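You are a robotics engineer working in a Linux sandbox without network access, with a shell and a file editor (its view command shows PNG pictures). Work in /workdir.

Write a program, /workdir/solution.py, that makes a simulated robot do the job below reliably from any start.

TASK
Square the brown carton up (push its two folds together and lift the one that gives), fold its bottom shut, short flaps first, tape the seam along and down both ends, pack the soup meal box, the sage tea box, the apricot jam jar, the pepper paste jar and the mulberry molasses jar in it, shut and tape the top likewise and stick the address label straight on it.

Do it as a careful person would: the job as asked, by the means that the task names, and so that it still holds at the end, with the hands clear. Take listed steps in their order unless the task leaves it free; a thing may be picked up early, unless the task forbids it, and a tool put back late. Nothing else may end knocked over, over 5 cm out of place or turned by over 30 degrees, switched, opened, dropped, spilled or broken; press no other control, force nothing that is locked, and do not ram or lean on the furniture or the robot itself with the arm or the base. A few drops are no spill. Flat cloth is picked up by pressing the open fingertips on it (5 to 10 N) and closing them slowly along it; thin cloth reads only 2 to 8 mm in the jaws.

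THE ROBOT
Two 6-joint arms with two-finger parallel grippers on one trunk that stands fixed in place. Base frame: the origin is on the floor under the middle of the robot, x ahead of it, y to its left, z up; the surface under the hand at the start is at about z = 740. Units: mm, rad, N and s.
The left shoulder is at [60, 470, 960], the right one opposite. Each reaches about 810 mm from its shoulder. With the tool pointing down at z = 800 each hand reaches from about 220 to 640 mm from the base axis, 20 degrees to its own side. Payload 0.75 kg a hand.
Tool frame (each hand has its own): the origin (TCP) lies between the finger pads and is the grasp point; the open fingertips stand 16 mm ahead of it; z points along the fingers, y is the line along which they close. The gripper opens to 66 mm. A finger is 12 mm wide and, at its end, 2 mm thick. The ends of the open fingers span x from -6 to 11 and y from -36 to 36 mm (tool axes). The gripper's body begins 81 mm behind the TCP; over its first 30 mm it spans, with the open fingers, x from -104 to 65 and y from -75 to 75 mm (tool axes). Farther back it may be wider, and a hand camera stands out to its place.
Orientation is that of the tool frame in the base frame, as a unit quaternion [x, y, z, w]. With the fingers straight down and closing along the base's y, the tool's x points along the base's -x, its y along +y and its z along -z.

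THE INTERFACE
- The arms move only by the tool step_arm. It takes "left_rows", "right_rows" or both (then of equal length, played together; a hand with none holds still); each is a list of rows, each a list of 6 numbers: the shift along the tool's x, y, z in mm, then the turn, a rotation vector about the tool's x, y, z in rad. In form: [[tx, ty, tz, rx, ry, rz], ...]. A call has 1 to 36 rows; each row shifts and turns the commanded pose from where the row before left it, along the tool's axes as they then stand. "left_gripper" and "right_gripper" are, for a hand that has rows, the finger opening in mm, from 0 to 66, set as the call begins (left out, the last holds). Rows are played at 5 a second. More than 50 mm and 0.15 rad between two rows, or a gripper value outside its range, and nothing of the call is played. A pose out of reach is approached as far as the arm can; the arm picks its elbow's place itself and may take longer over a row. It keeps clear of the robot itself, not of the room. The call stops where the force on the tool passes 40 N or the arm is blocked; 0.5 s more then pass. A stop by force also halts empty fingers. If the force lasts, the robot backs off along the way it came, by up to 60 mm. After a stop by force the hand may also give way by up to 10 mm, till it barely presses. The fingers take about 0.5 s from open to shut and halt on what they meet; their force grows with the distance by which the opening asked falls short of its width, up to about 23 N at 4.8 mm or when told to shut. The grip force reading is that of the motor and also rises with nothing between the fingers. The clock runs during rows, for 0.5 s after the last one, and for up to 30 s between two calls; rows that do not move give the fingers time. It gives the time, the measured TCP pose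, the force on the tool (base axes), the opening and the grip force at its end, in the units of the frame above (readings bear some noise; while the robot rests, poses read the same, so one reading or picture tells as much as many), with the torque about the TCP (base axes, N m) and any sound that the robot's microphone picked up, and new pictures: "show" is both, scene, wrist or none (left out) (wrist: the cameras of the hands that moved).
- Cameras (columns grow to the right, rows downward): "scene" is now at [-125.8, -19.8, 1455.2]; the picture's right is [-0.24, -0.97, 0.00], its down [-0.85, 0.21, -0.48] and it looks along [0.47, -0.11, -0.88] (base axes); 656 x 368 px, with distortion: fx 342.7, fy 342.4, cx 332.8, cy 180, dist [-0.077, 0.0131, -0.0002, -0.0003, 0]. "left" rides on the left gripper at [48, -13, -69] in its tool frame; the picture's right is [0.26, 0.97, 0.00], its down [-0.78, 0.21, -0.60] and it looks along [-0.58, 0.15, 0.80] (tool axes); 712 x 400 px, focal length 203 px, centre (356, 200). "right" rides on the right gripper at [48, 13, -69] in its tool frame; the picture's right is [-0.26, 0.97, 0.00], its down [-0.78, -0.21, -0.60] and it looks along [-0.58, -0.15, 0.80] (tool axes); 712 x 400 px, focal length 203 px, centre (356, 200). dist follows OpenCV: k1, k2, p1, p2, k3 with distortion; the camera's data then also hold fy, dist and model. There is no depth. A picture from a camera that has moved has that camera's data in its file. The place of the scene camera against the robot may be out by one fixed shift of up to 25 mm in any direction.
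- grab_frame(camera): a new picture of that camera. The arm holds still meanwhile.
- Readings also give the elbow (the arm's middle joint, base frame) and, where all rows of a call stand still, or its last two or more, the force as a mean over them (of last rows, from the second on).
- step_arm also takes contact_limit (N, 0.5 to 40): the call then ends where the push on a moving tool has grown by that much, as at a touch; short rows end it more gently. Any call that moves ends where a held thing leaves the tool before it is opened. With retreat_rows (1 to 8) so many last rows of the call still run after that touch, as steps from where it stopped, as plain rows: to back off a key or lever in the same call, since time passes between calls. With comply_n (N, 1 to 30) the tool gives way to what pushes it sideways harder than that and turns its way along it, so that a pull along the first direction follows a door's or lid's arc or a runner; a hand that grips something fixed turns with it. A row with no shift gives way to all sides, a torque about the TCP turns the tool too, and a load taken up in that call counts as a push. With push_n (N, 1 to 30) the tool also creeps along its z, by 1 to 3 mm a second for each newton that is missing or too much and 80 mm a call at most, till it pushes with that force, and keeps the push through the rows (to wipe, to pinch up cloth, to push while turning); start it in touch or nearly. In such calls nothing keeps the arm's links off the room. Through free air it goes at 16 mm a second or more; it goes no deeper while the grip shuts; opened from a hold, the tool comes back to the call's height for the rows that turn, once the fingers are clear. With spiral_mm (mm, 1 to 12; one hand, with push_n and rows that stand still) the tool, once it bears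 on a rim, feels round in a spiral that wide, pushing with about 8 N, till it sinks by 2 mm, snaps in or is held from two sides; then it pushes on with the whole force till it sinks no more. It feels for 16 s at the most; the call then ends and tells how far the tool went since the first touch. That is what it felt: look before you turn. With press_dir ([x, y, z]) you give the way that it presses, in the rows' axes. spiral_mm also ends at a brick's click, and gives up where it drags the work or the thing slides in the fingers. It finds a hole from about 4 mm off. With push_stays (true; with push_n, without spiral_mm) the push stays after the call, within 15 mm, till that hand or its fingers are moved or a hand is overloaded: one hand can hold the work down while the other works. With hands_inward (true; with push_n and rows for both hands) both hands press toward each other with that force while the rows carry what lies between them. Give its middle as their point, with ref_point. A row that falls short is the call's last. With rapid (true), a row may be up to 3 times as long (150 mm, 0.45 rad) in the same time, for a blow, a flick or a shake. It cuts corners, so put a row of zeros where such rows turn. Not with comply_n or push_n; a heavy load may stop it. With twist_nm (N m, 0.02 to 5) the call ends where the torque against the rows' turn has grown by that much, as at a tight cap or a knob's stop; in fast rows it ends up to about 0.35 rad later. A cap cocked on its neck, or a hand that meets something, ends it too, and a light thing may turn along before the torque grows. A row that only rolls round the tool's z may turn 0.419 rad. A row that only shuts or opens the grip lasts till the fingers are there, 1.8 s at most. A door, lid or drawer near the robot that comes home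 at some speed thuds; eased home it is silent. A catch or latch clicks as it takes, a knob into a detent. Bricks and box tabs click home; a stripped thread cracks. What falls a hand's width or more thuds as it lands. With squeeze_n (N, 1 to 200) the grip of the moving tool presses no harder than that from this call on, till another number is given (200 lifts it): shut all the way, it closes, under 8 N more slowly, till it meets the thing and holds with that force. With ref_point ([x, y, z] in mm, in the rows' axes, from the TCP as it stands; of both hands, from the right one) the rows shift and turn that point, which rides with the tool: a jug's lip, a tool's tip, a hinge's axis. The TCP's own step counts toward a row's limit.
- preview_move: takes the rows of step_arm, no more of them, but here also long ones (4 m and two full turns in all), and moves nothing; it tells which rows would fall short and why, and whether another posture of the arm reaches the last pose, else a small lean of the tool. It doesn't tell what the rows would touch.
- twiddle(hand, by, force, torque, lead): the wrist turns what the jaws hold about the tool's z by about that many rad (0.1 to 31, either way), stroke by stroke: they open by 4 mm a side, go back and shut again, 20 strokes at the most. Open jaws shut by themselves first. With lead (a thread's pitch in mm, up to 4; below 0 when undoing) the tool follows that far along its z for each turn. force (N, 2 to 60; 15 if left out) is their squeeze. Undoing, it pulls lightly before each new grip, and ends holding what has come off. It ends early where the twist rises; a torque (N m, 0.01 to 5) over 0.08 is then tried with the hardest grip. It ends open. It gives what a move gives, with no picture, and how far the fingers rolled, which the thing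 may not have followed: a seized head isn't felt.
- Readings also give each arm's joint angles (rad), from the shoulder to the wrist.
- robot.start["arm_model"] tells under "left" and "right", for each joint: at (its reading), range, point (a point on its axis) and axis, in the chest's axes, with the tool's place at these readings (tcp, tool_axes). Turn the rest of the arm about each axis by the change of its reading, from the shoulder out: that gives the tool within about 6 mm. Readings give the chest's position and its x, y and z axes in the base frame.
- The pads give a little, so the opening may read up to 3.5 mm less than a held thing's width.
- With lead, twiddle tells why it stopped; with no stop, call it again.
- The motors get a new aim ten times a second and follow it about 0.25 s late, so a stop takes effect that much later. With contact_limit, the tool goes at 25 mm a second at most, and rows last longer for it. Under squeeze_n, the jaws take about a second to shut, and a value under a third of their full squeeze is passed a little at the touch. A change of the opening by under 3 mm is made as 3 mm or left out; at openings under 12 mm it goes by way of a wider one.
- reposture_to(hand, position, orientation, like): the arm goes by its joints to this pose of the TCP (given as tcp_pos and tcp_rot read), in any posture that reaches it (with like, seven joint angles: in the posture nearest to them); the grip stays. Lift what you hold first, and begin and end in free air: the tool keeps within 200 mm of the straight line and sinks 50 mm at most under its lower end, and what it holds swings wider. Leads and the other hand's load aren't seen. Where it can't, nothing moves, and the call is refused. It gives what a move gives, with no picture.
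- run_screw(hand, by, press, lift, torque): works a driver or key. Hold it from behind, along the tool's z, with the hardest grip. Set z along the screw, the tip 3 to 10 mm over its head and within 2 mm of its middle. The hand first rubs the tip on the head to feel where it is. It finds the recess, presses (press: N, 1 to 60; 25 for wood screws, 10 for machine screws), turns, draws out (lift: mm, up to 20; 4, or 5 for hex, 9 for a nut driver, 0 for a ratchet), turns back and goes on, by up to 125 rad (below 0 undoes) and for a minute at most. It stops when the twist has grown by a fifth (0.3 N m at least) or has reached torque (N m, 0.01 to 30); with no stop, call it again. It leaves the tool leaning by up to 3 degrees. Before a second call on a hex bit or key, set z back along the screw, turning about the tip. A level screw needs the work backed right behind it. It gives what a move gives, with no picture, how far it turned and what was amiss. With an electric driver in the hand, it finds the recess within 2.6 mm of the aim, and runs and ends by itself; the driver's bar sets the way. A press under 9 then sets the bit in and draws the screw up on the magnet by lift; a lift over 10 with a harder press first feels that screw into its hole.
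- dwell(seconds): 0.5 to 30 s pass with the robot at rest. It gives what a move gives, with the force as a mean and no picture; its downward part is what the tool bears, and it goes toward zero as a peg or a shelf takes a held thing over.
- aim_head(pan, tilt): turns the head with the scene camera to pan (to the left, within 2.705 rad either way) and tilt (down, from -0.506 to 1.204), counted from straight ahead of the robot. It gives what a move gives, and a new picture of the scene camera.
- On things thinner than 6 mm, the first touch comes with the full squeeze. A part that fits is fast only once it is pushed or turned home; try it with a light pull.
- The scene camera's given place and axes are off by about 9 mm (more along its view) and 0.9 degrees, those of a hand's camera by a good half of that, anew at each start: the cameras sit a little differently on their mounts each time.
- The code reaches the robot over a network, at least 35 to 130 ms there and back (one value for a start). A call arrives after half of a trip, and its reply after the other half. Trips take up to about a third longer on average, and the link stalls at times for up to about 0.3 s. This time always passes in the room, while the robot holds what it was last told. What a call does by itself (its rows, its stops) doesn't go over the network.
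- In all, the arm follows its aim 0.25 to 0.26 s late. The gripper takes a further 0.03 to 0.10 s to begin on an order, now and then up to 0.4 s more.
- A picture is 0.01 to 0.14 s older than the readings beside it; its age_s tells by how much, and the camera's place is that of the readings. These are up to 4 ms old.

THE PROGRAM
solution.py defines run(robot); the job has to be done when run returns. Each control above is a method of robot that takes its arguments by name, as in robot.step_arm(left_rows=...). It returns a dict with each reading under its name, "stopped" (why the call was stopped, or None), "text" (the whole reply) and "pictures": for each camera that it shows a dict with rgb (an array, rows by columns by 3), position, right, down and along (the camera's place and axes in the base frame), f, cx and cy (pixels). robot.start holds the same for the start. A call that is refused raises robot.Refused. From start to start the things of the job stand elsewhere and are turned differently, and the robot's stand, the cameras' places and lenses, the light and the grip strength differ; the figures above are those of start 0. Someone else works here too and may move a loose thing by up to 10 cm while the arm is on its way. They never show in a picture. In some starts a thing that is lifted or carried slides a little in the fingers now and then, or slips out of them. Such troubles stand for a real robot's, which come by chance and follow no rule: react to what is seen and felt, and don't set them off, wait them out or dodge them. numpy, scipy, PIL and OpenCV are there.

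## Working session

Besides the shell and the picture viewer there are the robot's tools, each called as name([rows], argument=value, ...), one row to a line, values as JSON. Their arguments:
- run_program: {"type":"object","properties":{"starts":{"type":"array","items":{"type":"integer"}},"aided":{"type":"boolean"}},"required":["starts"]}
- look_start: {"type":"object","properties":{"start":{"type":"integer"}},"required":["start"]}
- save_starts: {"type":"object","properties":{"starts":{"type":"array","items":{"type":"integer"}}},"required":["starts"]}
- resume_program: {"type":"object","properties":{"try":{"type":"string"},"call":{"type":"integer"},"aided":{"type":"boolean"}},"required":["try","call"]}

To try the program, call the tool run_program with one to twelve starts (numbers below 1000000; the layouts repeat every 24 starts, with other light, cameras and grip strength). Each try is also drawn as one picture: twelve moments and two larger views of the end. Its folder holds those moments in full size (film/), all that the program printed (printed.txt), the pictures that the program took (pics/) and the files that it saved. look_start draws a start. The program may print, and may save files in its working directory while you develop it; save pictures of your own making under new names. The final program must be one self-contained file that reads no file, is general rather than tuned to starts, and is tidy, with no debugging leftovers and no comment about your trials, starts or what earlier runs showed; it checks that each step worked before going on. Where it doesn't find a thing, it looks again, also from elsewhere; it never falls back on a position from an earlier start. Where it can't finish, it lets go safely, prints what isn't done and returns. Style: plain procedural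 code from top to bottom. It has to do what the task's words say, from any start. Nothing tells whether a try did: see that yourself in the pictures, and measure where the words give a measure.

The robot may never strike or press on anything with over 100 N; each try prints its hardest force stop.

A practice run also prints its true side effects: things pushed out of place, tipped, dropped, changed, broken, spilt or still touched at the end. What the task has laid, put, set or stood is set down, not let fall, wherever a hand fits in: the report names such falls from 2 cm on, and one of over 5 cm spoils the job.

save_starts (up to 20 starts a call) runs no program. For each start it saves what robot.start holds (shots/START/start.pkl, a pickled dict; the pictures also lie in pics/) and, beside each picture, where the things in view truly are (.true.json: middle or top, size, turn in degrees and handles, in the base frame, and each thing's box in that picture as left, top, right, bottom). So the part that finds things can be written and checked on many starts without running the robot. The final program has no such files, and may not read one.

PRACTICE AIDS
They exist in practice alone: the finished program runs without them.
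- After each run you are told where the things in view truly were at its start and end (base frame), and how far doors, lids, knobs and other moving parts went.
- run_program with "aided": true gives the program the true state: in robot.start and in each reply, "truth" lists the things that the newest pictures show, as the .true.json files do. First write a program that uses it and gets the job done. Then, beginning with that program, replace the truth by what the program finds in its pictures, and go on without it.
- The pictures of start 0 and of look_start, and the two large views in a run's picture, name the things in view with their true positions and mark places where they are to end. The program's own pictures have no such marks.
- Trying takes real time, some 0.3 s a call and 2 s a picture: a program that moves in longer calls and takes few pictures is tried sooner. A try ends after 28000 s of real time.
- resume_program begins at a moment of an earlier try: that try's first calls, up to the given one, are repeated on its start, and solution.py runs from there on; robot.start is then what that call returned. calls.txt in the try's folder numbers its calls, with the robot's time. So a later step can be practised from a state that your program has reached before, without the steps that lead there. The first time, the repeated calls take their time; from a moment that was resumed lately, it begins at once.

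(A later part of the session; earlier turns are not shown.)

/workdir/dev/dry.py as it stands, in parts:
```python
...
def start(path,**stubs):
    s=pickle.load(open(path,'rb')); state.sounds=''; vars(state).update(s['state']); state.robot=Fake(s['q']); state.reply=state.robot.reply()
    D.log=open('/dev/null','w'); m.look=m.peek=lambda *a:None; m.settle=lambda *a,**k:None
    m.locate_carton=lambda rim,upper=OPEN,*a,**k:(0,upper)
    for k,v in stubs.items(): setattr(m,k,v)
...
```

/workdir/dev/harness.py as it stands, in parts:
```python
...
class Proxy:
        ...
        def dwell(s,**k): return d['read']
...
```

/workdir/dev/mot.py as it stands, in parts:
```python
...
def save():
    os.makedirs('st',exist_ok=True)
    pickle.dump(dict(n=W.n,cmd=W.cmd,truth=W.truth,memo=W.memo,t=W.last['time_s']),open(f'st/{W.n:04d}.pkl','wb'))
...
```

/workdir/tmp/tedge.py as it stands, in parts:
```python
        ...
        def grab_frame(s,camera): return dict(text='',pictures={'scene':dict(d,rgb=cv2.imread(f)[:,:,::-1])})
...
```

View /workdir/runs/185_start103/film.png

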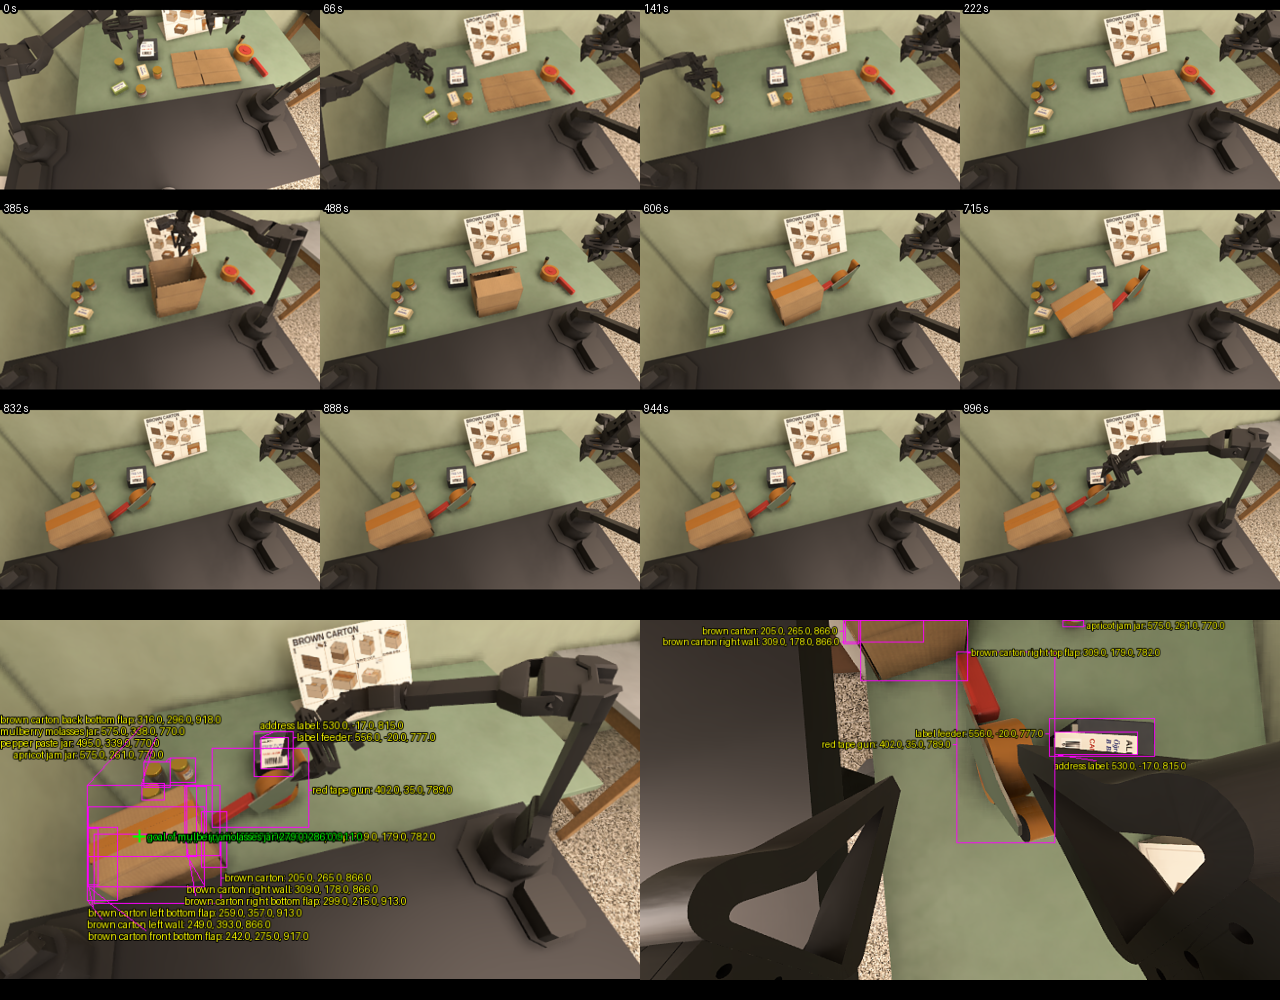

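View /workdir/runs/185_start107/film.png

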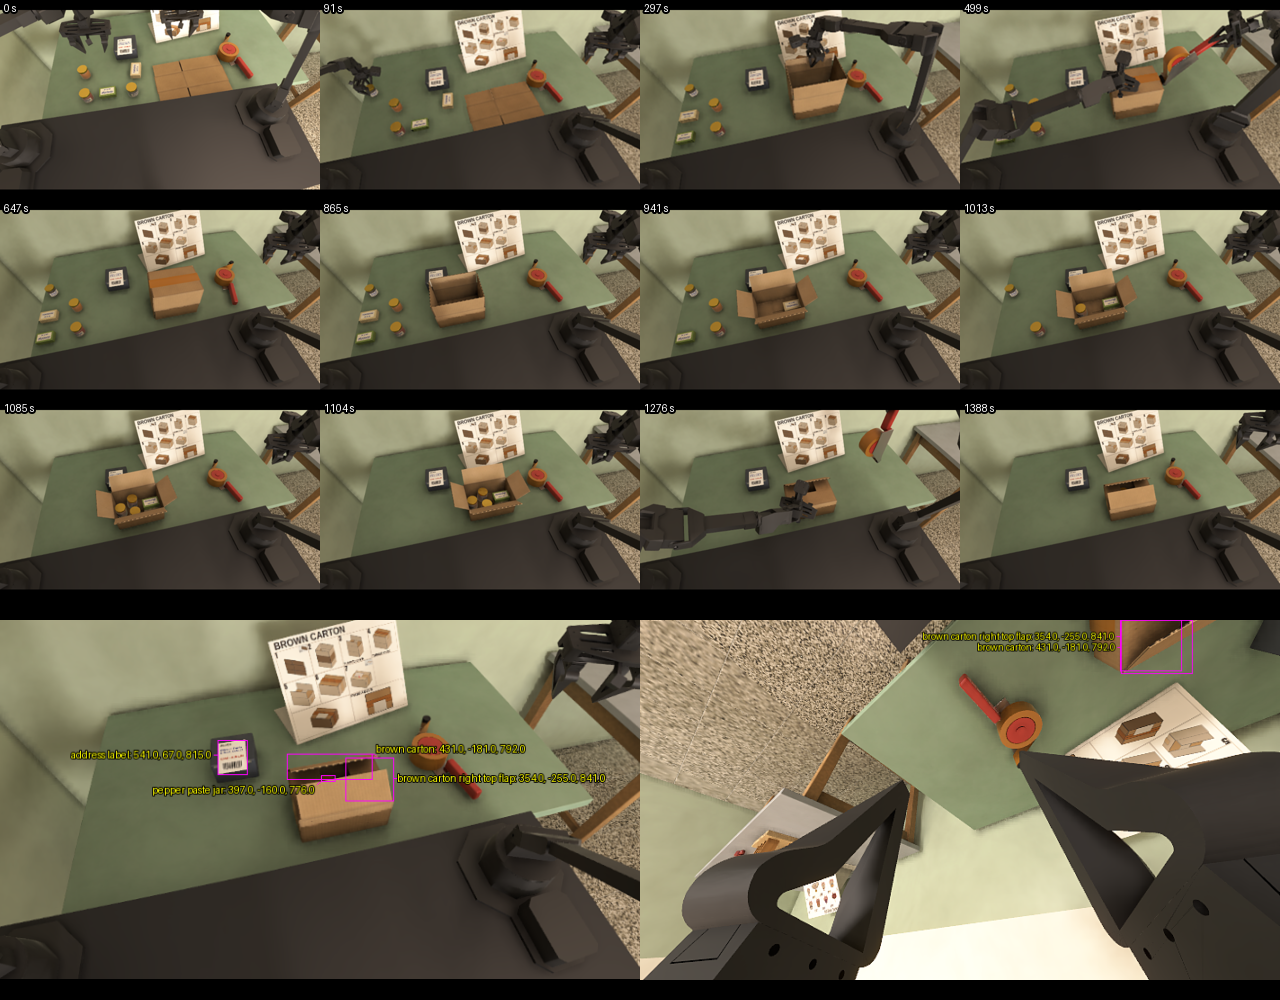

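```bash
cd /workdir && cat src/g_tape.py; ls runs/185_start103/pics | grep png | tail -75 | tr '\n' ' '; echo; ls runs/185_start107/pics | grep png | tail -25 | tr '\n' ' '
```

```text
# ---------------------------------------------------------------- taping

def gun_aim(rim, along, height, lean, across=0, give=0, force=(0, 0)):
    """The right hand's aim that has the roller at a place by the seam, pushing to the right and up with a force.

    along counts from the carton's middle to the right, and the handle leans that way. Under load the gun
    leans by up to 8 degrees more or less than the hand: that is give.
    """
    frame, (middle, axes) = rot_z(state.carton[2]), gun_seat(*state.gun)
    turned = rot_x(-give)
    roller = turned @ (middle + axes @ ROLLER)
    tool = frame @ rot_x(lean) @ rot_y(90) @ (turned @ axes).T
    pose = tip_at(placed(vec(state.seam_ahead + across, -along, rim + height), *state.carton), tool, roller)
    if lean < 20 and not reachable('right', [raised(pose, 5)], room=0):
        return gun_aim(rim, along, height, lean + 1, across, give, force)
    return pressing('right', pose, frame @ vec(0, -force[0], force[1]), roller)


def hold_pose(rim, angle=90, off=6, radius=30):
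    """The left hand's pose with its fingertips on the near flap."""
    left = np.clip(np.linalg.norm(state.carton[:2] - shoulder('left')[:2]) - 695, 45, 75)
    return flap_aim('left', rim, NEAR, angle, radius, facing(-38, 50), off, shift=(0, left, 0), tip=(0, 20, 16))


def hold_shut(rim, angle):
    """Press the near flap down from this angle with the left hand, which also keeps the carton in place."""
    travel('left', backed(hold_pose(rim, angle, 25), 70))
    set_grip('left', 40)
    go('left', hold_pose(rim, angle, 25), step=15)
    hold = hold_pose(rim)
    go('left', [pressing('left', hold_pose(rim, a), vec(0, 0, -2)) for a in np.linspace(angle, 90, 5)]
       + [pressing('left', hold, vec(0, 0, -18))], step=5)
    return hold


def lift_off(hold):
    go('left', [raised(hold, 10), backed(raised(hold, 25), 70)], step=15)
    park('left')


def lead_gun(rim, hold, *stages, step=6):
    """Move the gun while the left hand, at hold, presses the carton down and bears the push on its ends."""
    pushes = [stage[5][0] if len(stage) > 5 else 0 for stage in stages]
    holds = [pressing('left', hold, rot_z(state.carton[2]) @ vec(0, 0.7 * push, -18)) for push in pushes]
    state.sounds = ''
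    move_gun([gun_aim(rim, *stage) for stage in stages], holds, step=step, turn=0.04)
    return state.sounds


def line_up(rim, hold, far, *stages):
    """Take the gun through free air, and see where it then hangs by the carton, whose far flap has this angle."""
    lead_gun(rim, hold, *stages, step=12)
    measure_gun(placed(carton_faces(rim, (90, 90, far, 90), SHUT if rim == TOP_RIM else OPEN, 0), *state.carton))


def tape_seam(rim):
    """Roll the tape up the left end, along the seam and down the right end, and cut it there."""
    _, angles = locate_carton(rim, FOLDED)
    hold = hold_shut(rim, angles[NEAR])
    locate_carton(rim, vec(90, 90, angles[FAR], 90))
    lead_gun(rim, hold, (150, 110, 30, 25), (-100, 100, 35, 25), (-150, 70, 35, 10), (-150, 0, 22), step=22)
    for across, push in ((-3, 5.5), (-9, 7), (3, 7)):
        line_up(rim, hold, angles[FAR], (-142, -42, 11))
        if 'rip' in lead_gun(rim, hold, (-138, -42, 10, across), *[(-125, -42, 8, across, 6, (push, 0))] * 4,
                             (-125, -4, 12, across, 6, (5.5, 0)), (-138, 0, 16, across, 2)):
            break
    line_up(rim, hold, angles[FAR], (-134, 35, 22, 10), (-130, 76, 26, 22))
    lead_gun(rim, hold, (-98, 76, 26, 22), *((-98, 14 + 76 * cos(a), 26, 76 - 76 * sin(a)) for a in (52, 65, 78, 90)))
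    lead_gun(rim, hold, (-98, 15, 26, -2, 5, (0, -7)))
    lead_gun(rim, hold, (0, 15, 26, -4, 6, (1.5, -7)), (104, 15, 44, -7, 6, (1.5, -7)))
    middle = hold_pose(rim, radius=90, off=9)
    go('left', [raised(hold, 12), raised(middle, 12), middle], step=8)
    hold, depth = middle, -50 if rim == BOTTOM_RIM else -46
    lead_gun(rim, hold, (104, 15, 44, -7, 6, (0, -7)))
    lead_gun(rim, hold, (108, 20, 48, -7, 2), (142, 14, 55, -7))
    for across in (-7, -13, -1):
        line_up(rim, hold, 90, (142, -13, 55))
        if 'rip' in lead_gun(rim, hold, (138, -13, 55, across), *[(125, -13, 55, across, -6, (-5.5, 0))] * 2,
                             *((125, height, 55, across, -6, (-7, 0)) for height in (-35, depth))):
            break
        lead_gun(rim, hold, (142, depth, 55))
    for lean in (47, 42, 38, 34, 30, 26):
        if lead_gun(rim, hold, (125, depth, lean, across, -6, (-6, 0))).strip().endswith('snap'):
            break
    lead_gun(rim, hold, (150, depth, lean, across, -3), (200, 80, 25), step=15)
    lift_off(hold)


def end_view(hand, rim):
    """A picture of the end wall on a hand's side."""
    s = SIDE[hand]
    target = placed(vec(0, 113 * s, rim - 30), *state.carton)
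    poses = [looking(hand, target + vec(x, y * s, z), target, vec(0, -s, 1))
             for z in (110, 150, 200) for y in (150, 120) for x in (-30, -70)]
    travel(hand, next((pose for pose in poses if reachable(hand, [pose]) and clearance(hull(pose)) > 15), poses[-1]))
    set_grip(hand, 66)
    view = look(hand)
    park(hand)
    return view


def is_taped(rim):
    """Whether the cameras see tape all along the seam and down both ends."""
    def covers(view, start, end):
        line = np.linspace(start, end, int(np.linalg.norm(vec(*start) - end) / 5) + 1)
        spots = placed(np.array([line + vec(x, 0, 0) for x in (-10, 0, 10)]), *state.carton)
        taped = shows(colours(view, project(view, spots)), TAPE).any(0)
        note('      taped', ''.join('.#'[int(t)] for t in taped))
        return np.convolve(taped, np.ones(3), 'valid').all()

    locate_carton(rim, SHUT)
    return covers(look(), (0, -110, rim + 4), (0, 110, rim + 4)) and all(
        covers(end_view(hand, rim), (0, 114 * s, rim - 3), (0, 114 * s, rim - 58)) for hand, s in SIDE.items())


def tape(rim):
    """Tape the carton's upper end and lay the gun back."""
    taped = False
    for _ in range(6):
        try:
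            straighten_carton(rim, FOLDED)
            take_gun()
            if not taped:
                tape_seam(rim)
            put_gun_back()
            if is_taped(rim):
                return straighten_carton(rim, FOLDED)
            taped = False
        except Dropped:
            retrieve_gun(rim)
            taped = is_taped(rim)
    raise Trouble('the tape does not stick')
150_scene.png 154_left.png 168_scene.png 171_scene.png 182_scene.png 201_scene.png 218_scene.png 242_scene.png 253_scene.png 290_scene.png 291_scene.png 295_right.png 305_right.png 306_scene.png 311_scene.png 315_right.png 319_right.png 330_right.png 340_right.png 346_scene.png 347_scene.png 350_right.png 353_right.png 356_right.png 359_right.png 363_left.png 366_left.png 381_scene.png 382_scene.png 385_right.png 388_right.png 391_right.png 394_right.png 398_left.png 401_left.png 415_scene.png 416_scene.png 419_right.png 422_right.png 425_right.png 428_right.png 432_left.png 435_left.png 450_scene.png 451_scene.png 454_right.png 457_right.png 460_right.png 463_right.png 467_left.png 470_left.png 486_scene.png 487_scene.png 490_right.png 493_right.png 496_right.png 499_right.png 503_left.png 506_left.png 522_scene.png 523_scene.png 526_right.png 529_right.png 532_right.png 535_right.png 539_left.png 542_left.png 558_scene.png 559_scene.png 562_right.png 565_right.png 568_right.png 571_right.png 575_left.png 578_left.png 
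520_scene.png 521_scene.png 522_scene.png 526_left.png 538_scene.png 539_scene.png 540_scene.png 544_left.png 559_scene.png 560_scene.png 561_scene.png 568_scene.png 569_scene.png 580_scene.png 614_scene.png 615_scene.png 619_right.png 628_right.png 629_scene.png 634_scene.png 638_right.png 642_right.png 652_right.png 662_right.png 670_right.png 
```

```bash
cd /workdir && cat > tmp/mont.py <<'E'
import sys
from PIL import Image, ImageDraw
run=sys.argv[1]; n=sys.argv[2:]
rows=(len(n)+2)//3
W=Image.new('RGB',(712*3,400*rows))
for i,k in enumerate(n):
    im=Image.open(f'/workdir/runs/{run}/pics/{k}.png').convert('RGB')
    ImageDraw.Draw(im).text((5,5),k,fill=(255,0,0))
    W.paste(im,(712*(i%3),400*(i//3)))
W.resize((1780,333*rows)).save('/workdir/tmp/m.png')
E
python3 tmp/mont.py 185_start103 319_right 330_right 340_right 346_scene 350_right 353_right 356_right 359_right 381_scene; sed -n 285,350p runs/185_start103/calls.txt | tr '\n' ';'; echo; sed -n 585,640p runs/185_start107/calls.txt | tr '\n' ';'
```

```text
285 562.3 s step_arm;286 565.2 s step_arm;287 569.6 s step_arm;288 572.2 s step_arm;289 576.0 s step_arm;290 577.2 s step_arm;291 578.2 s dwell;292 578.3 s grab_frame;293 582.4 s step_arm;294 584.2 s step_arm;295 585.6 s step_arm;296 589.0 s step_arm;297 591.8 s step_arm;298 594.5 s reposture_to;299 596.7 s step_arm;300 597.8 s dwell;301 597.9 s grab_frame;302 600.3 s step_arm;303 601.7 s step_arm;304 602.5 s reposture_to;305 603.8 s step_arm;306 605.5 s reposture_to;307 605.5 s grab_frame;308 605.9 s grab_frame;309 607.8 s reposture_to;310 608.9 s dwell;311 608.9 s grab_frame;312 610.4 s reposture_to;313 611.5 s dwell;314 611.5 s grab_frame;315 613.4 s reposture_to;316 614.5 s dwell;317 614.5 s grab_frame;318 618.0 s reposture_to;319 619.0 s dwell;320 619.1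 s grab_frame;321 622.0 s reposture_to;322 624.1 s reposture_to;323 625.2 s dwell;324 625.3 s grab_frame;325 628.5 s reposture_to;326 629.5 s dwell;327 629.6 s grab_frame;328 632.4 s reposture_to;329 640.0 s reposture_to;330 641.6 s step_arm;331 642.7 s step_arm;332 644.0 s step_arm;333 645.7 s step_arm;334 648.2 s step_arm;335 656.0 s step_arm;336 657.4 s step_arm;337 658.8 s step_arm;338 659.6 s reposture_to;339 661.0 s step_arm;340 662.8 s reposture_to;341 662.9 s grab_frame;342 663.2 s grab_frame;343 665.2 s reposture_to;344 666.2 s dwell;345 666.3 s grab_frame;346 667.8 s reposture_to;347 668.9 s dwell;348 668.9 s grab_frame;349 670.8 s reposture_to;350 671.9 s dwell;
585 1263.0 s dwell;586 1263.1 s grab_frame;587 1263.6 s grab_frame;588 1266.9 s reposture_to;589 1268.7 s step_arm;590 1270.3 s step_arm;591 1275.6 s step_arm;592 1275.7 s grab_frame;593 1283.6 s step_arm;594 1285.2 s step_arm;595 1286.4 s dwell;596 1286.5 s grab_frame;597 1292.1 s step_arm;598 1294.4 s step_arm;599 1295.5 s dwell;600 1295.7 s grab_frame;601 1300.4 s step_arm;602 1301.8 s step_arm;603 1309.7 s step_arm;604 1312.7 s step_arm;605 1317.4 s step_arm;606 1320.0 s step_arm;607 1323.9 s step_arm;608 1325.1 s step_arm;609 1326.3 s dwell;610 1326.4 s grab_frame;611 1330.6 s step_arm;612 1332.4 s step_arm;613 1333.9 s step_arm;614 1337.3 s step_arm;615 1340.2 s step_arm;616 1342.9 s reposture_to;617 1345.4 s step_arm;618 1346.5 s dwell;619 1346.6 s grab_frame;620 1349.8 s step_arm;621 1357.6 s step_arm;622 1359.6 s step_arm;623 1361.8 s step_arm;624 1364.2 s step_arm;625 1367.5 s step_arm;626 1368.6 s dwell;627 1368.8 s grab_frame;628 1371.9 s step_arm;629 1379.7 s step_arm;630 1381.4 s step_arm;631 1382.8 s step_arm;632 1384.2 s step_arm;633 1386.0 s reposture_to;634 1388.0 s step_arm;
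```

View /workdir/tmp/m.png

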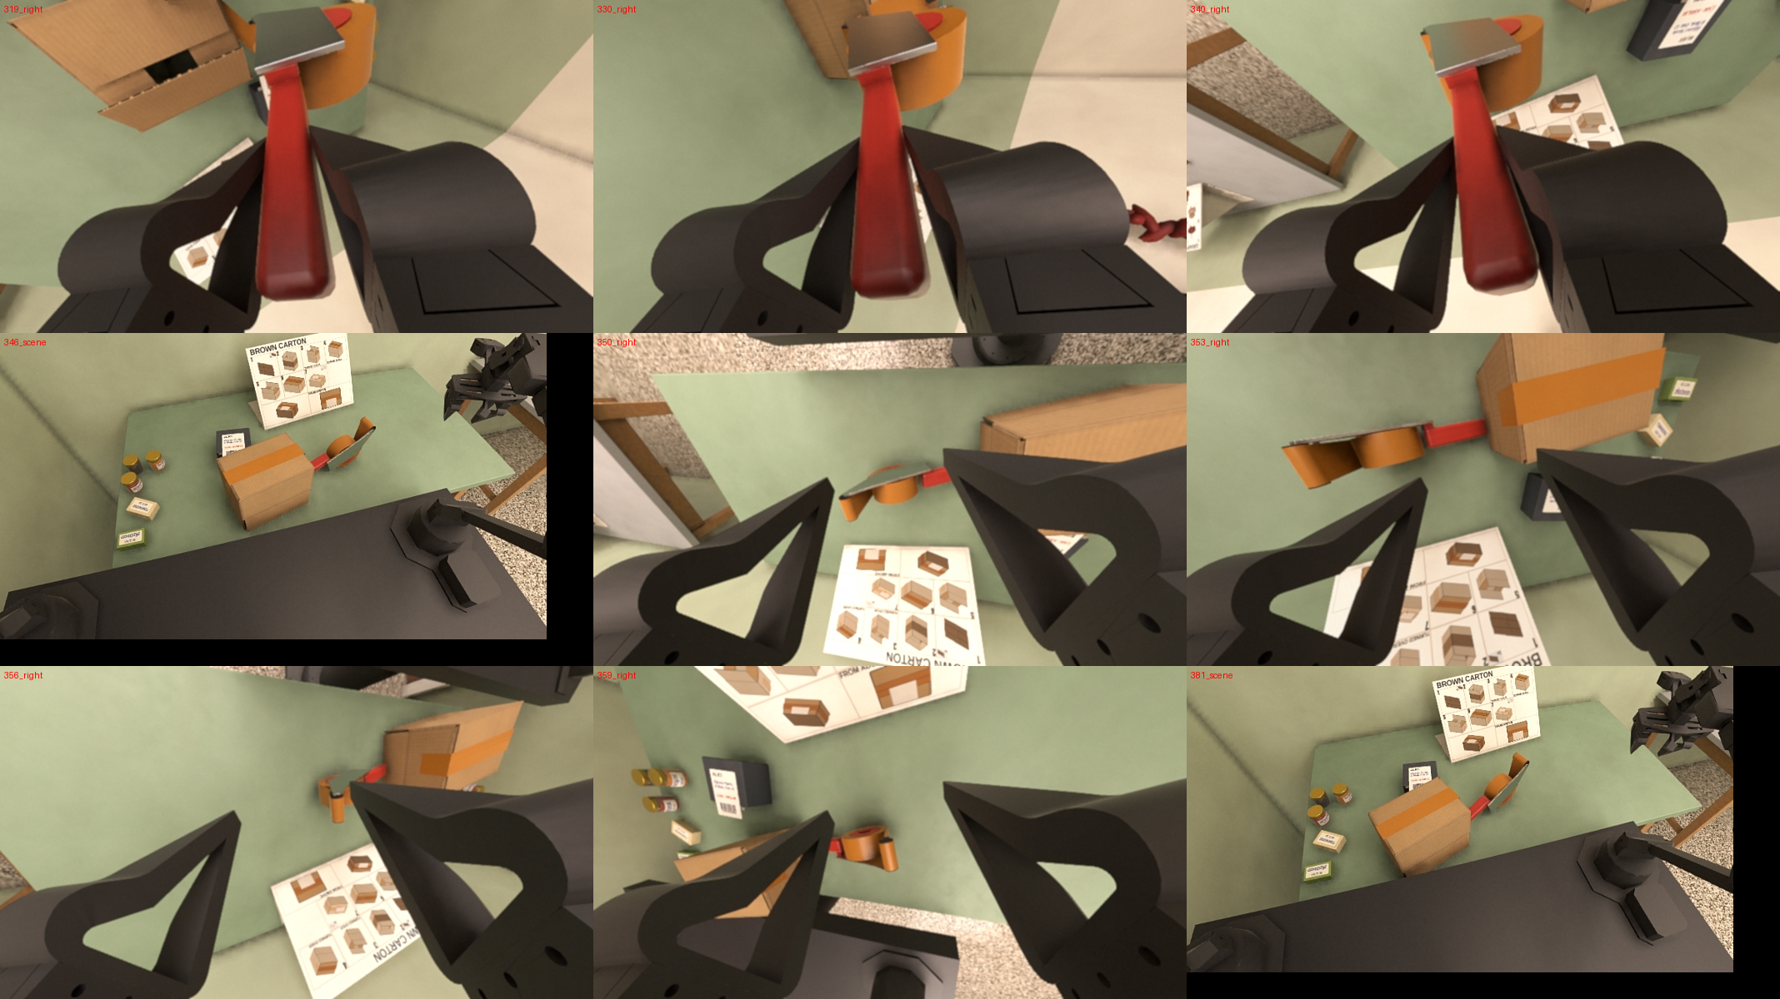

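```bash
cd /workdir && python3 tmp/mont.py 185_start107 628_right 629_scene 634_scene 638_right 642_right 652_right 662_right 670_right; ls runs/185_start107/film runs/179_start22/film; sed -n 300,372p runs/185_start107/calls.txt | tr '\n' ';'
```

```text
runs/179_start22/film:
00_0s.png
01_96s.png
02_307s.png
03_509s.png
04_620s.png
05_759s.png
06_871s.png
07_889s.png
08_1018s.png
09_1119s.png
10_1230s.png
11_1295s.png

runs/185_start107/film:
00_0s.png
01_91s.png
02_297s.png
03_499s.png
04_647s.png
05_865s.png
06_941s.png
07_1013s.png
08_1085s.png
09_1104s.png
10_1276s.png
11_1388s.png
300 634.7 s dwell;301 634.9 s grab_frame;302 638.1 s reposture_to;303 639.3 s dwell;304 639.4 s grab_frame;305 642.2 s reposture_to;306 646.9 s grab_frame;307 647.4 s grab_frame;308 649.9 s reposture_to;309 651.3 s step_arm;310 652.5 s dwell;311 652.6 s grab_frame;312 655.1 s reposture_to;313 657.4 s reposture_to;314 658.9 s step_arm;315 660.0 s dwell;316 660.1 s grab_frame;317 662.6 s reposture_to;318 662.7 s grab_frame;319 664.7 s reposture_to;320 666.1 s step_arm;321 667.2 s dwell;322 667.4 s grab_frame;323 669.4 s step_arm;324 670.4 s step_arm;325 672.7 s step_arm;326 678.1 s step_arm;327 686.0 s step_arm;328 687.0 s step_arm;329 688.5 s step_arm;330 692.1 s step_arm;331 693.2 s dwell;332 693.5 s grab_frame;333 693.9 s grab_frame;334 697.1 s reposture_to;335 698.8 s step_arm;336 700.5 s step_arm;337 705.2 s step_arm;338 705.3 s grab_frame;339 713.1 s step_arm;340 714.8 s step_arm;341 715.9 s dwell;342 716.0 s grab_frame;343 721.5 s step_arm;344 723.7 s step_arm;345 724.9 s dwell;346 725.0 s grab_frame;347 729.6 s step_arm;348 731.1 s step_arm;349 739.0 s step_arm;350 742.0 s step_arm;351 746.5 s step_arm;352 749.3 s step_arm;353 753.2 s step_arm;354 754.4 s step_arm;355 755.5 s dwell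;356 755.7 s grab_frame;357 759.6 s step_arm;358 761.5 s step_arm;359 762.9 s step_arm;360 766.4 s step_arm;361 769.2 s step_arm;362 772.0 s reposture_to;363 774.2 s step_arm;364 775.4 s dwell;365 775.5 s grab_frame;366 778.7 s step_arm;367 786.6 s step_arm;368 788.2 s step_arm;369 789.6 s step_arm;370 791.1 s step_arm;371 792.9 s reposture_to;372 793.0 s grab_frame;
```

View /workdir/tmp/m.png

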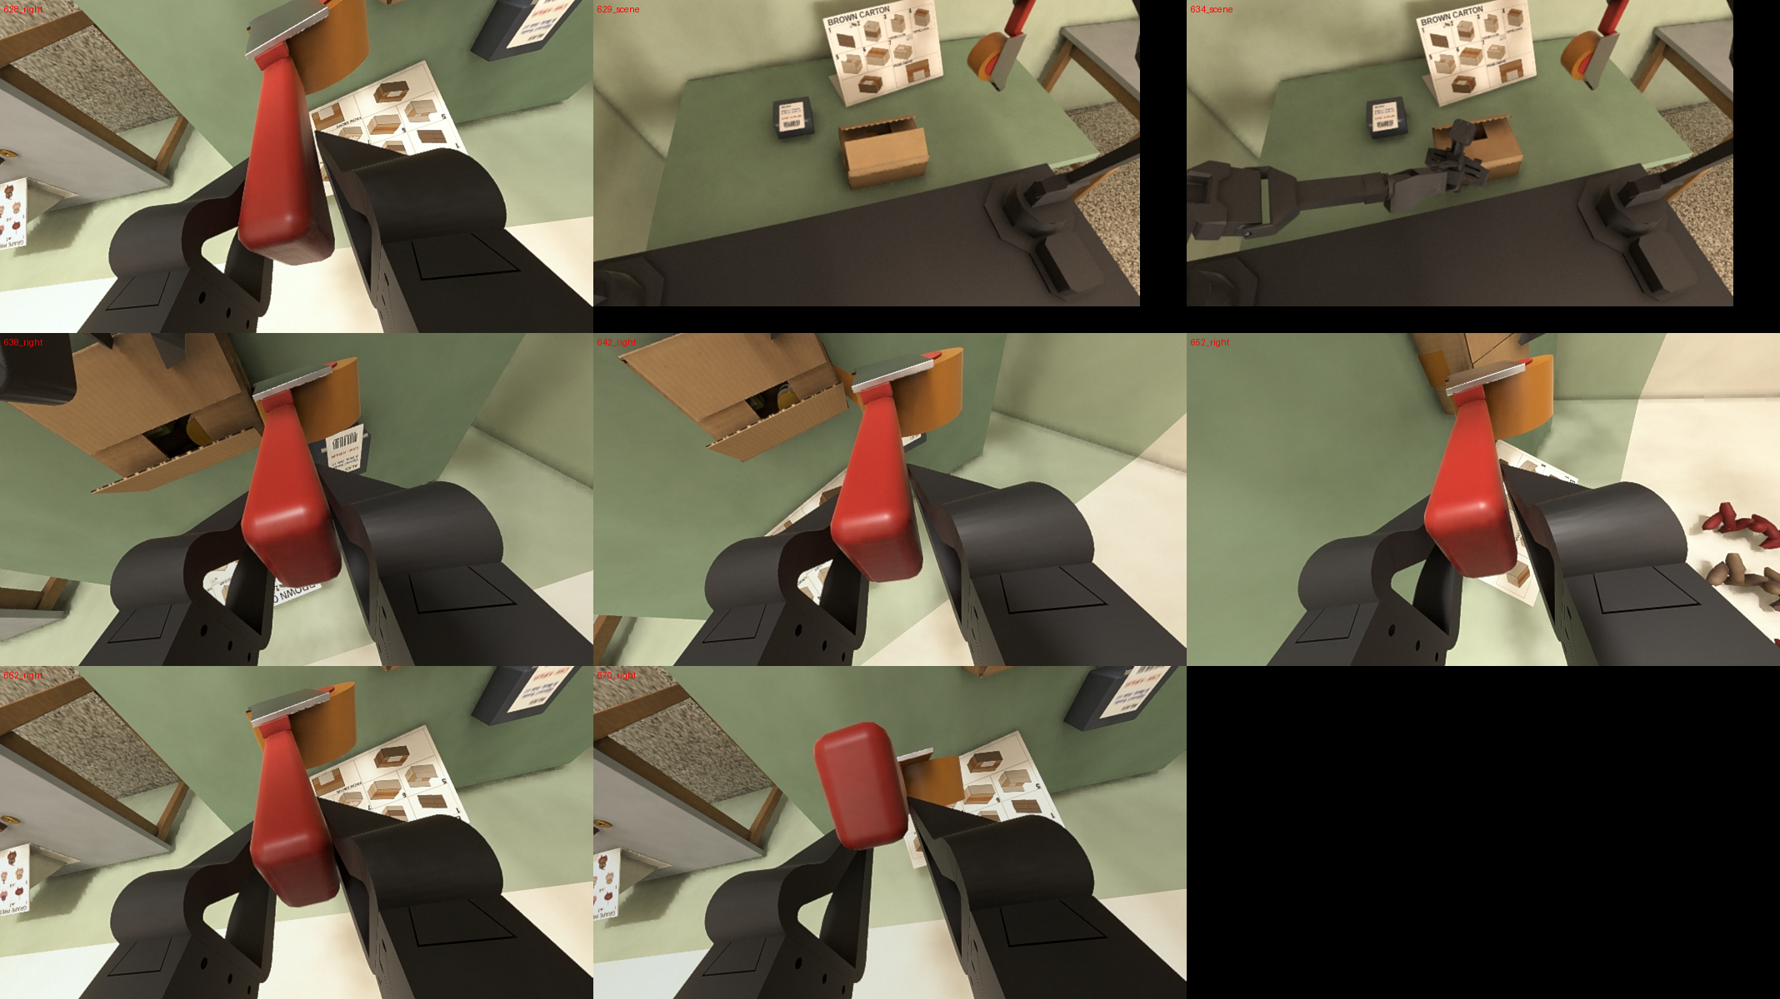

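```bash
cd /workdir && cat > solution.py <<'E'
def run(robot):
    print(robot.start['text'][:600])
    for i in range(3):
        r=robot.grab_frame(camera='scene')
        print([(t['name'],t.get('now')) for t in r.get('truth',[]) if 'top flap' in t['name'] or 'tape' in t['name']])
        print(robot.dwell(seconds=25)['text'][:200])
E
```

```text
(no output)
```

resume_program(try="185_start107", call=613, aided=true)

```text
start 107: the program ran to its end; ended at 1413 s after 6 calls; force stops 0; side effects: pc carton back top is still touched; picture: runs/186_start107/film.png
truly, at the start (base frame, mm): brown carton middle [320.0, -176.0, 742.0], turned -88.0 degrees; soup meal box middle [420.0, 26.0, 754.0], turned -98.0 degrees; brown carton inside top [276.0, -177.0, 818.0], turned -88.0 degrees; sage tea box middle [310.0, 174.0, 753.0], turned 0.0 degrees; apricot jam jar middle [442.0, 292.0, 770.0], turned 111.0 degrees; pepper paste jar middle [297.0, 272.0, 770.0], turned -96.0 degrees; mulberry molasses jar middle [291.0, 52.0, 770.0], turned -47.0 degrees; address label middle [541.0, 67.0, 815.0], turned -92.0 degrees; brown carton left top flap middle [404.0, -138.0, 748.0], turned to 0.0 degrees (shut 90.0, open 0.0); brown carton front top flap middle [409.0, -173.0, 742.0], turned to 0.0 degrees (shut 90.0, open 0.0); brown carton left wall middle [319.0, -140.0, 748.0], turned to 2.0 degrees (shut 90.0, open 0.0); brown carton back top flap middle [414.0, -322.0, 751.0], turned to 0.0 degrees (shut 90.0, open 0.0); brown carton back wall middle [325.0, -325.0, 751.0], turned to 178.0 degrees (shut 90.0, open 0.0); brown carton left bottom flap middle [234.0, -143.0, 748.0], turned to 0.0 degrees (shut 90.0, open 0.0);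 brown carton front bottom flap middle [232.0, -178.0, 742.0], turned to 0.0 degrees (shut 90.0, open 0.0); brown carton back bottom flap middle [237.0, -328.0, 751.0], turned to 0.0 degrees (shut 90.0, open 0.0)
truly, at the end (base frame, mm): brown carton middle [476.0, -205.0, 792.0], turned -98.0 degrees; soup meal box middle [391.0, -258.0, 761.0], turned -14.0 degrees; brown carton inside top [401.0, -194.0, 748.0], turned -98.0 degrees; sage tea box middle [391.0, -258.0, 788.0], turned 171.0 degrees; apricot jam jar middle [416.0, -112.0, 778.0], turned -147.0 degrees; pepper paste jar middle [446.0, -179.0, 776.0], turned -59.0 degrees; mulberry molasses jar middle [367.0, -168.0, 776.0], turned 127.0 degrees; address label middle [541.0, 67.0, 815.0], turned -92.0 degrees; brown carton back top flap middle [362.0, -188.0, 843.0], turned to 90.0 degrees (shut 90.0, open 0.0); brown carton left top flap middle [411.0, -121.0, 839.0], turned to 89.7 degrees (shut 90.0, open 0.0); brown carton back wall middle [324.0, -183.0, 792.0], turned to 90.0 degrees (shut 90.0, open 0.0); brown carton front top flap middle [449.0, -201.0, 869.0], turned to 47.3 degrees (shut 90.0, open 0.0); brown carton left wall middle [416.0, -83.0, 792.0], turned to 90.0 degrees (shut 90.0, open 0.0); brown carton right top flap middle [390.0, -267.0, 839.0], turned to 89.7 degrees (shut 90.0, open 0.0); brown carton right wall middle [384.0, -304.0, 792.0], turned to 90.0 degrees (shut 90.0, open 0.0); red tape gun middle [391.0, -527.0, 767.0], turned 98.0 degrees
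truly, parts that move: brown carton left top flap turns from 90 (shut) to 0 (open) degrees: 0 at the start, -103.2 to 106.4 on the way, 89.7 at the end; brown carton front top flap turns from 90 (shut) to 0 (open) degrees: 0 at the start, -103.3 to 90.3 on the way, 47.3 at the end; brown carton left wall turns from 90 (shut) to 0 (open) degrees: 2 at the start, 2 to 135.1 on the way, 90 at the end; brown carton back top flap turns from 90 (shut) to 0 (open) degrees: 0 at the start, -95.7 to 90.3 on the way, 90 at the end; brown carton back wall turns from 90 (shut) to 0 (open) degrees: 178 at the start, 45 to 178 on the way, 90 at the end; brown carton left bottom flap turns from 90 (shut) to 0 (open) degrees: 0 at the start, 0 to 105.8 on the way, 89.7 at the end; brown carton front bottom flap turns from 90 (shut) to 0 (open) degrees: 0 at the start, 0 to 90.3 on the way, 90 at the end; brown carton back bottom flap turns from 90 (shut) to 0 (open) degrees: 0 at the start, -16.4 to 90.3 on the way, 90 at the end
time_s: 1335.9
left_tcp_pos: [349.9, -140.6, 856.5]
left_tcp_rot: [0.264, 0.876, -0.159, 0.371]
left_ft_force: [-1.2, 3.4, 17.0]
left_ft_torque: [0.03, -0.29, -0.06]
left_gripper_width: 40.0
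left_finger_force: 0.1
left_joint angles: [1.241, 0.876, 0.0, 1.089, -0.785, 0.571, 1.197]
left_elbow: [147.0, 215.9, 1106.1]
right_tcp_pos: [364.4, -435.5, 1005.3]
right_tcp_rot: [0.009, 0.902, 0.428, 0.06]
right_ft_force: [-1.2, -0.7, -3.3]
right_ft_torque: [0.07, -0.04, 0.07]
right_gripper_width: 0.0
right_finger_force: 0.1
right_joint angles: [-0.401, -0.075, 0.0, 2.107, 0.86, 1.468, -0.641]
right_elbo
[('brown carton back top flap', 90.0), ('brown carton left top flap', 89.7), ('brown carton front top flap', 47.4), ('brown carton right top flap', 89.7)]
time_s: 1361.7
left_tcp_pos: [351.7, -139.8, 856.7]
left_tcp_rot: [0.262, 0.877, -0.158, 0.37]
left_ft_force: [0.1, 1.9, 16.8]
left_mean force: [-1.11, 1.63, 16.64]
left_ft_torque: [0.09, -0.25, -0.01
[('brown carton back top flap', 90.0), ('brown carton left top flap', 89.7), ('brown carton front top flap', 47.4), ('brown carton right top flap', 89.7)]
time_s: 1387.4
left_tcp_pos: [352.3, -139.8, 856.9]
left_tcp_rot: [0.262, 0.877, -0.158, 0.37]
left_ft_force: [-0.8, 0.9, 17.1]
left_mean force: [-0.67, 0.62, 16.87]
left_ft_torque: [0.11, -0.21, 0.04
[('brown carton back top flap', 90.0), ('brown carton left top flap', 89.7), ('brown carton front top flap', 47.4), ('brown carton right top flap', 89.7)]
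time_s: 1413.2
left_tcp_pos: [352.6, -139.7, 856.9]
left_tcp_rot: [0.262, 0.877, -0.157, 0.371]
left_ft_force: [0.2, 0.5, 17.1]
left_mean force: [-0.42, 0.35, 16.96]
left_ft_torque: [0.11, -0.26, 0.02
```

```bash
cd /workdir && sed -n 1,60p src/b_see.py; sed -n 88,120p src/b_see.py; sed -n 160,240p src/b_see.py; cat runs/185_start107/pics/628_right.json | head -40 | tr -d '\n '; ls runs/185_start107/pics | grep right.png | tr '\n' ' '
```

```text
# ---------------------------------------------------------------- cameras

TABLE_COLOUR = vec(120, 145, 110)
EDGE_LOSS = 0.5  # pixels by which a thing's colour ends inside its shaded edge


def camera(shot):
    """A picture with its camera's true place, by the calibration in force."""
    if shot.name == 'scene':
        errors = state.errors['scene']
        position, axes, zoom = shot.position + errors[:3], matrix_of(errors[3:6]) @ shot.axes, 1 + errors[6]
    else:
        errors = state.errors[shot.name]
        read, true = forward(shot.name, shot.joints), forward(shot.name, shot.joints + errors[:6])
        position = true[0] + true[1] @ (read[1].T @ (shot.position - read[0]) + errors[6:9])
        axes, zoom = true[1] @ matrix_of(errors[9:]) @ read[1].T @ shot.axes, 1
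    return SimpleNamespace(shot=shot, position=position, axes=axes, focal=shot.focal * zoom)


def look(name='scene'):
    """Take a picture, with its colours brought to a standard light."""
    if name != 'scene':
        call('dwell', seconds=0.5)
    data = call('grab_frame', camera=name)['pictures'][name]
    view = camera(SimpleNamespace(
        name=name, rgb=cv2.GaussianBlur(np.float32(data['rgb']), (0, 0), 0.7),
        joints=None if name == 'scene' else joint_readings(name),
        position=vec(*data['position']), axes=np.column_stack([data['right'], data['down'], data['along']]),
        focal=vec(data['f'], data.get('fy', data['f'])), centre=vec(data['cx'], data['cy']),
        lens=data.get('dist', (0, 0))[:2]))
    if name not in state.gains:
        state.gains[name] = np.float32(TABLE_COLOUR / table_colour(view))
    view.shot.rgb *= state.gains[name]
    restore_red(view.shot.rgb)
    return view


def restore_red(rgb):
    """Strong light burns the red out of pale things: give it back to what is much brighter than the table round it."""
    table, total = np.float32(shows(rgb, GREEN)), rgb.sum(-1)
    weight, light = (cv2.GaussianBlur(layer, (0, 0), 30) for layer in (table * total ** 2, table * total ** 3))
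    glare = np.clip((total * (weight + 1) / (light + 400) - 1.17) / 0.08, 0, 1)
    rgb[..., 0] += glare * np.maximum(rgb[..., 1] - rgb[..., 0], 0)


def table_colour(view):
    spots = np.stack(np.meshgrid(range(300, 620, 8), range(-650, 330, 8), [TABLE]), -1)[:, :, 0]
    rgb = colours(view, project(view, spots)).reshape(-1, 3)
    rgb = rgb[rgb[:, 1] > 0.55 * np.percentile(rgb[:, 1], 90)]
    green = rgb[:, 1] / (rgb[:, 0] + 1)
    return np.median(rgb[green > np.percentile(green, 90) - 0.1], axis=0)


def bulge(view, flat):
    square = np.minimum((flat ** 2).sum(-1, keepdims=True), 3)
    return 1 + square * (view.shot.lens[0] + square * view.shot.lens[1])


    axes = np.column_stack([across, np.cross(ahead, across), ahead]) @ np.vstack([right, np.cross(along, right), along])
    return eye - axes @ vec(48, -13 * s, -69), axes


# ---------------------------------------------------------------- finding things

def paint(red=(-1, 1), blue=(-1, 1), bright=(0, 9999), contrast=(1, 1, 1)):
    """A class of colours, and the blend of channels in which it stands out from the table."""
    return SimpleNamespace(low=vec(red[0], blue[0], bright[0]), high=vec(red[1], blue[1], bright[1]),
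                           contrast=vec(*contrast))


CARD = paint((0.015, 0.10), (-0.175, -0.06), (130, 700), (1, -0.83, 0))
CARD_IN_ANY_LIGHT = paint((0, 0.16), (-0.22, -0.06), (80, 900), (1, -0.83, 0))
PALE = paint((-0.06, 0.035), (-0.125, 0.05), (200, 9999))
GOLD = paint((0, 0.10), (-0.4, -0.18), contrast=(1, 0, -1.1))
RED = paint((0.21, 1), contrast=(1, -0.83, 0))
TAPE = paint((0.09, 0.2), (-0.4, -0.12), contrast=(1, -0.83, 0))
CREAM = paint((-0.03, 0.025), (-0.125, -0.055), (280, 9999), (1, -0.83, 0))
SAGE = paint((-0.12, -0.02), (-0.4, -0.125), contrast=(0, 0.76, -1))
WHITE = paint((-0.045, 0.02), (-0.075, 0.05), (470, 9999))
PAPER = paint((-0.05, 0.03), (-0.06, 0.05), (430, 9999))
BLACK = paint((-0.05, 0.04), (-0.05, 0.08), (0, 330))
GREEN = paint((-0.1, -0.045), (-0.125, -0.05), (200, 700))


def shows(rgb, colour):
    total = rgb.sum(-1)
    tint = np.stack([(rgb[..., 0] - rgb[..., 1]) / (total + 20), (rgb[..., 2] - rgb[..., 1]) / (total + 20), total], -1)
    return ((tint >= colour.low) & (tint <= colour.high)).all(-1)


def plan(view, height, middle=(450, -130), reach=(300, 680)):
    return faces @ rot_z(yaw).T + vec(x, y, 0)


def silhouette(view, faces, scale=1):
    cover = np.zeros(scale * np.array(view.shot.rgb.shape[:2]), np.uint8)
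    for face in project(view, faces):
        cv2.fillConvexPoly(cover, np.int32(np.clip(scale * face, -20000, 20000)), 1)
    return cover


def outline(view, faces):
    """Points on the outline that these faces have in a picture, as blends of their corners."""
    corners, cover = faces.reshape(-1, 3), silhouette(view, faces, 4)
    blends, ways = [], []
    for a in range(len(corners)):
        b = a + 1 if a % 4 < 3 else a - 3
        count = max(1, int(np.linalg.norm(corners[b] - corners[a]) / 8))
        for part in (np.arange(count) + 0.5) / count:
            blends.append(np.bincount([a, b], [1 - part, part], len(corners)))
            ways.append(corners[b] - corners[a])
    blends = np.array(blends)
    points = blends @ corners
    pixels = project(view, points)
    normals = unit(project(view, points + 0.01 * np.array(ways)) - pixels + 1e-9)[:, ::-1] * vec(1, -1)
    sides = np.float32(4 * (pixels[:, None] + 0.6 * np.stack([normals, -normals], 1)))
    covered = np.int8(cv2.remap(cover, sides, None, cv2.INTER_NEAREST))
    outward = covered[:, 1] - covered[:, 0]
    keep = (outward != 0) & ((points - view.position) @ view.axes[:, 2] > 30)
    return blends[keep], pixels[keep], (normals * outward[:, None])[keep]


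def find_edges(view, faces, colour, reach):
    """Look across an outline for where the thing's colour ends; what the robot hides is left out."""
    blends, pixels, outward = outline(view, faces)
    if not len(pixels):
        return SimpleNamespace(blends=blends, pixels=pixels, outward=outward, in_sight=0)
    steps = np.arange(-reach - 3, reach + 4)
    grid = pixels[:, None] + outward[:, None] * steps[:, None]
    rgb = np.mean([colours(view, grid + k * outward[:, None, ::-1] * vec(1, -1)) for k in (-1, 0, 1)], 0)
    level, inside, hidden = rgb @ colour.contrast, shows(rgb, colour), shows(rgb, BLACK) & (colour is not PAPER)
    drop = level[:, 2:-4] - level[:, 4:-2]
    within, beyond = inside[:, :-6] | inside[:, 1:-5], ~(inside | hidden)[:, 6:]
    score = drop * within * beyond * (1 - 0.3 * np.abs(steps[3:-3]) / reach)
    rows, best = np.arange(len(pixels)), np.clip(score.argmax(1), 1, 2 * reach - 1)
    before, peak, after = (drop[rows, best + k] for k in (-1, 0, 1))
    offset = best - reach + np.clip(0.5 * (before - after) / np.minimum(before - 2 * peak + after, -1e-3), -1, 1)
    found = score[rows, best] > 4
    return SimpleNamespace(blends=blends[found], pixels=(pixels + outward * (offset[:, None] + EDGE_LOSS))[found],
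                           outward=outward[found], in_sight=(found | ~hidden.any(1)).sum())


def fit(model, guess, spread, reaches):
    """Adjust a model's figures till its outlines lie on the pictures' edges.

    model(figures) gives a list of (view, faces, colour); spread tells how far each figure may be from
    its guess. The result is the figures and the share of the outlines in sight that lies on an edge.
    """
    figures, spread = vec(*guess), vec(*spread)
    for reach in reaches:
        edges = [find_edges(*part, reach) for part in model(figures)]

        def misses(trial):
            return np.concatenate([((project(view, edge.blends @ faces.reshape(-1, 3)) - edge.pixels) * edge.outward).sum(1)
                                   for (view, faces, _), edge in zip(model(trial), edges)])

        for _ in range(2):
            miss = misses(figures)
            slopes = np.array([misses(figures + 1e-3 * step) - miss for step in np.diag(spread)]) * 1e3
            weighted = slopes / (1 + (4 * miss / reach) ** 2) / max(1, 0.2 * reach) ** 2
            figures = figures - spread * np.linalg.solve(weighted @ slopes.T + np.eye(len(spread)),
                                                         weighted @ miss + (figures - guess) / spread)
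    return figures, (np.abs(misses(figures)) < 0.6 * reach).sum() / max(12, sum(edge.in_sight for edge in edges))
{"position":[313.7,-470.2,1252.3],"right":[0.2026,0.9751,0.0893],"down":[0.5539,-0.1893,0.8108],"along":[0.8075,-0.1148,-0.5786],"f":202.8,"cx":356.0,"cy":200.0,"age_s":0.094}000_right.png 034_right.png 037_right.png 041_right.png 045_right.png 048_right.png 052_right.png 055_right.png 233_right.png 243_right.png 253_right.png 257_right.png 269_right.png 280_right.png 283_right.png 286_right.png 289_right.png 327_right.png 330_right.png 333_right.png 336_right.png 355_right.png 361_right.png 371_right.png 381_right.png 385_right.png 396_right.png 405_right.png 423_right.png 619_right.png 628_right.png 638_right.png 642_right.png 652_right.png 662_right.png 670_right.png 
```

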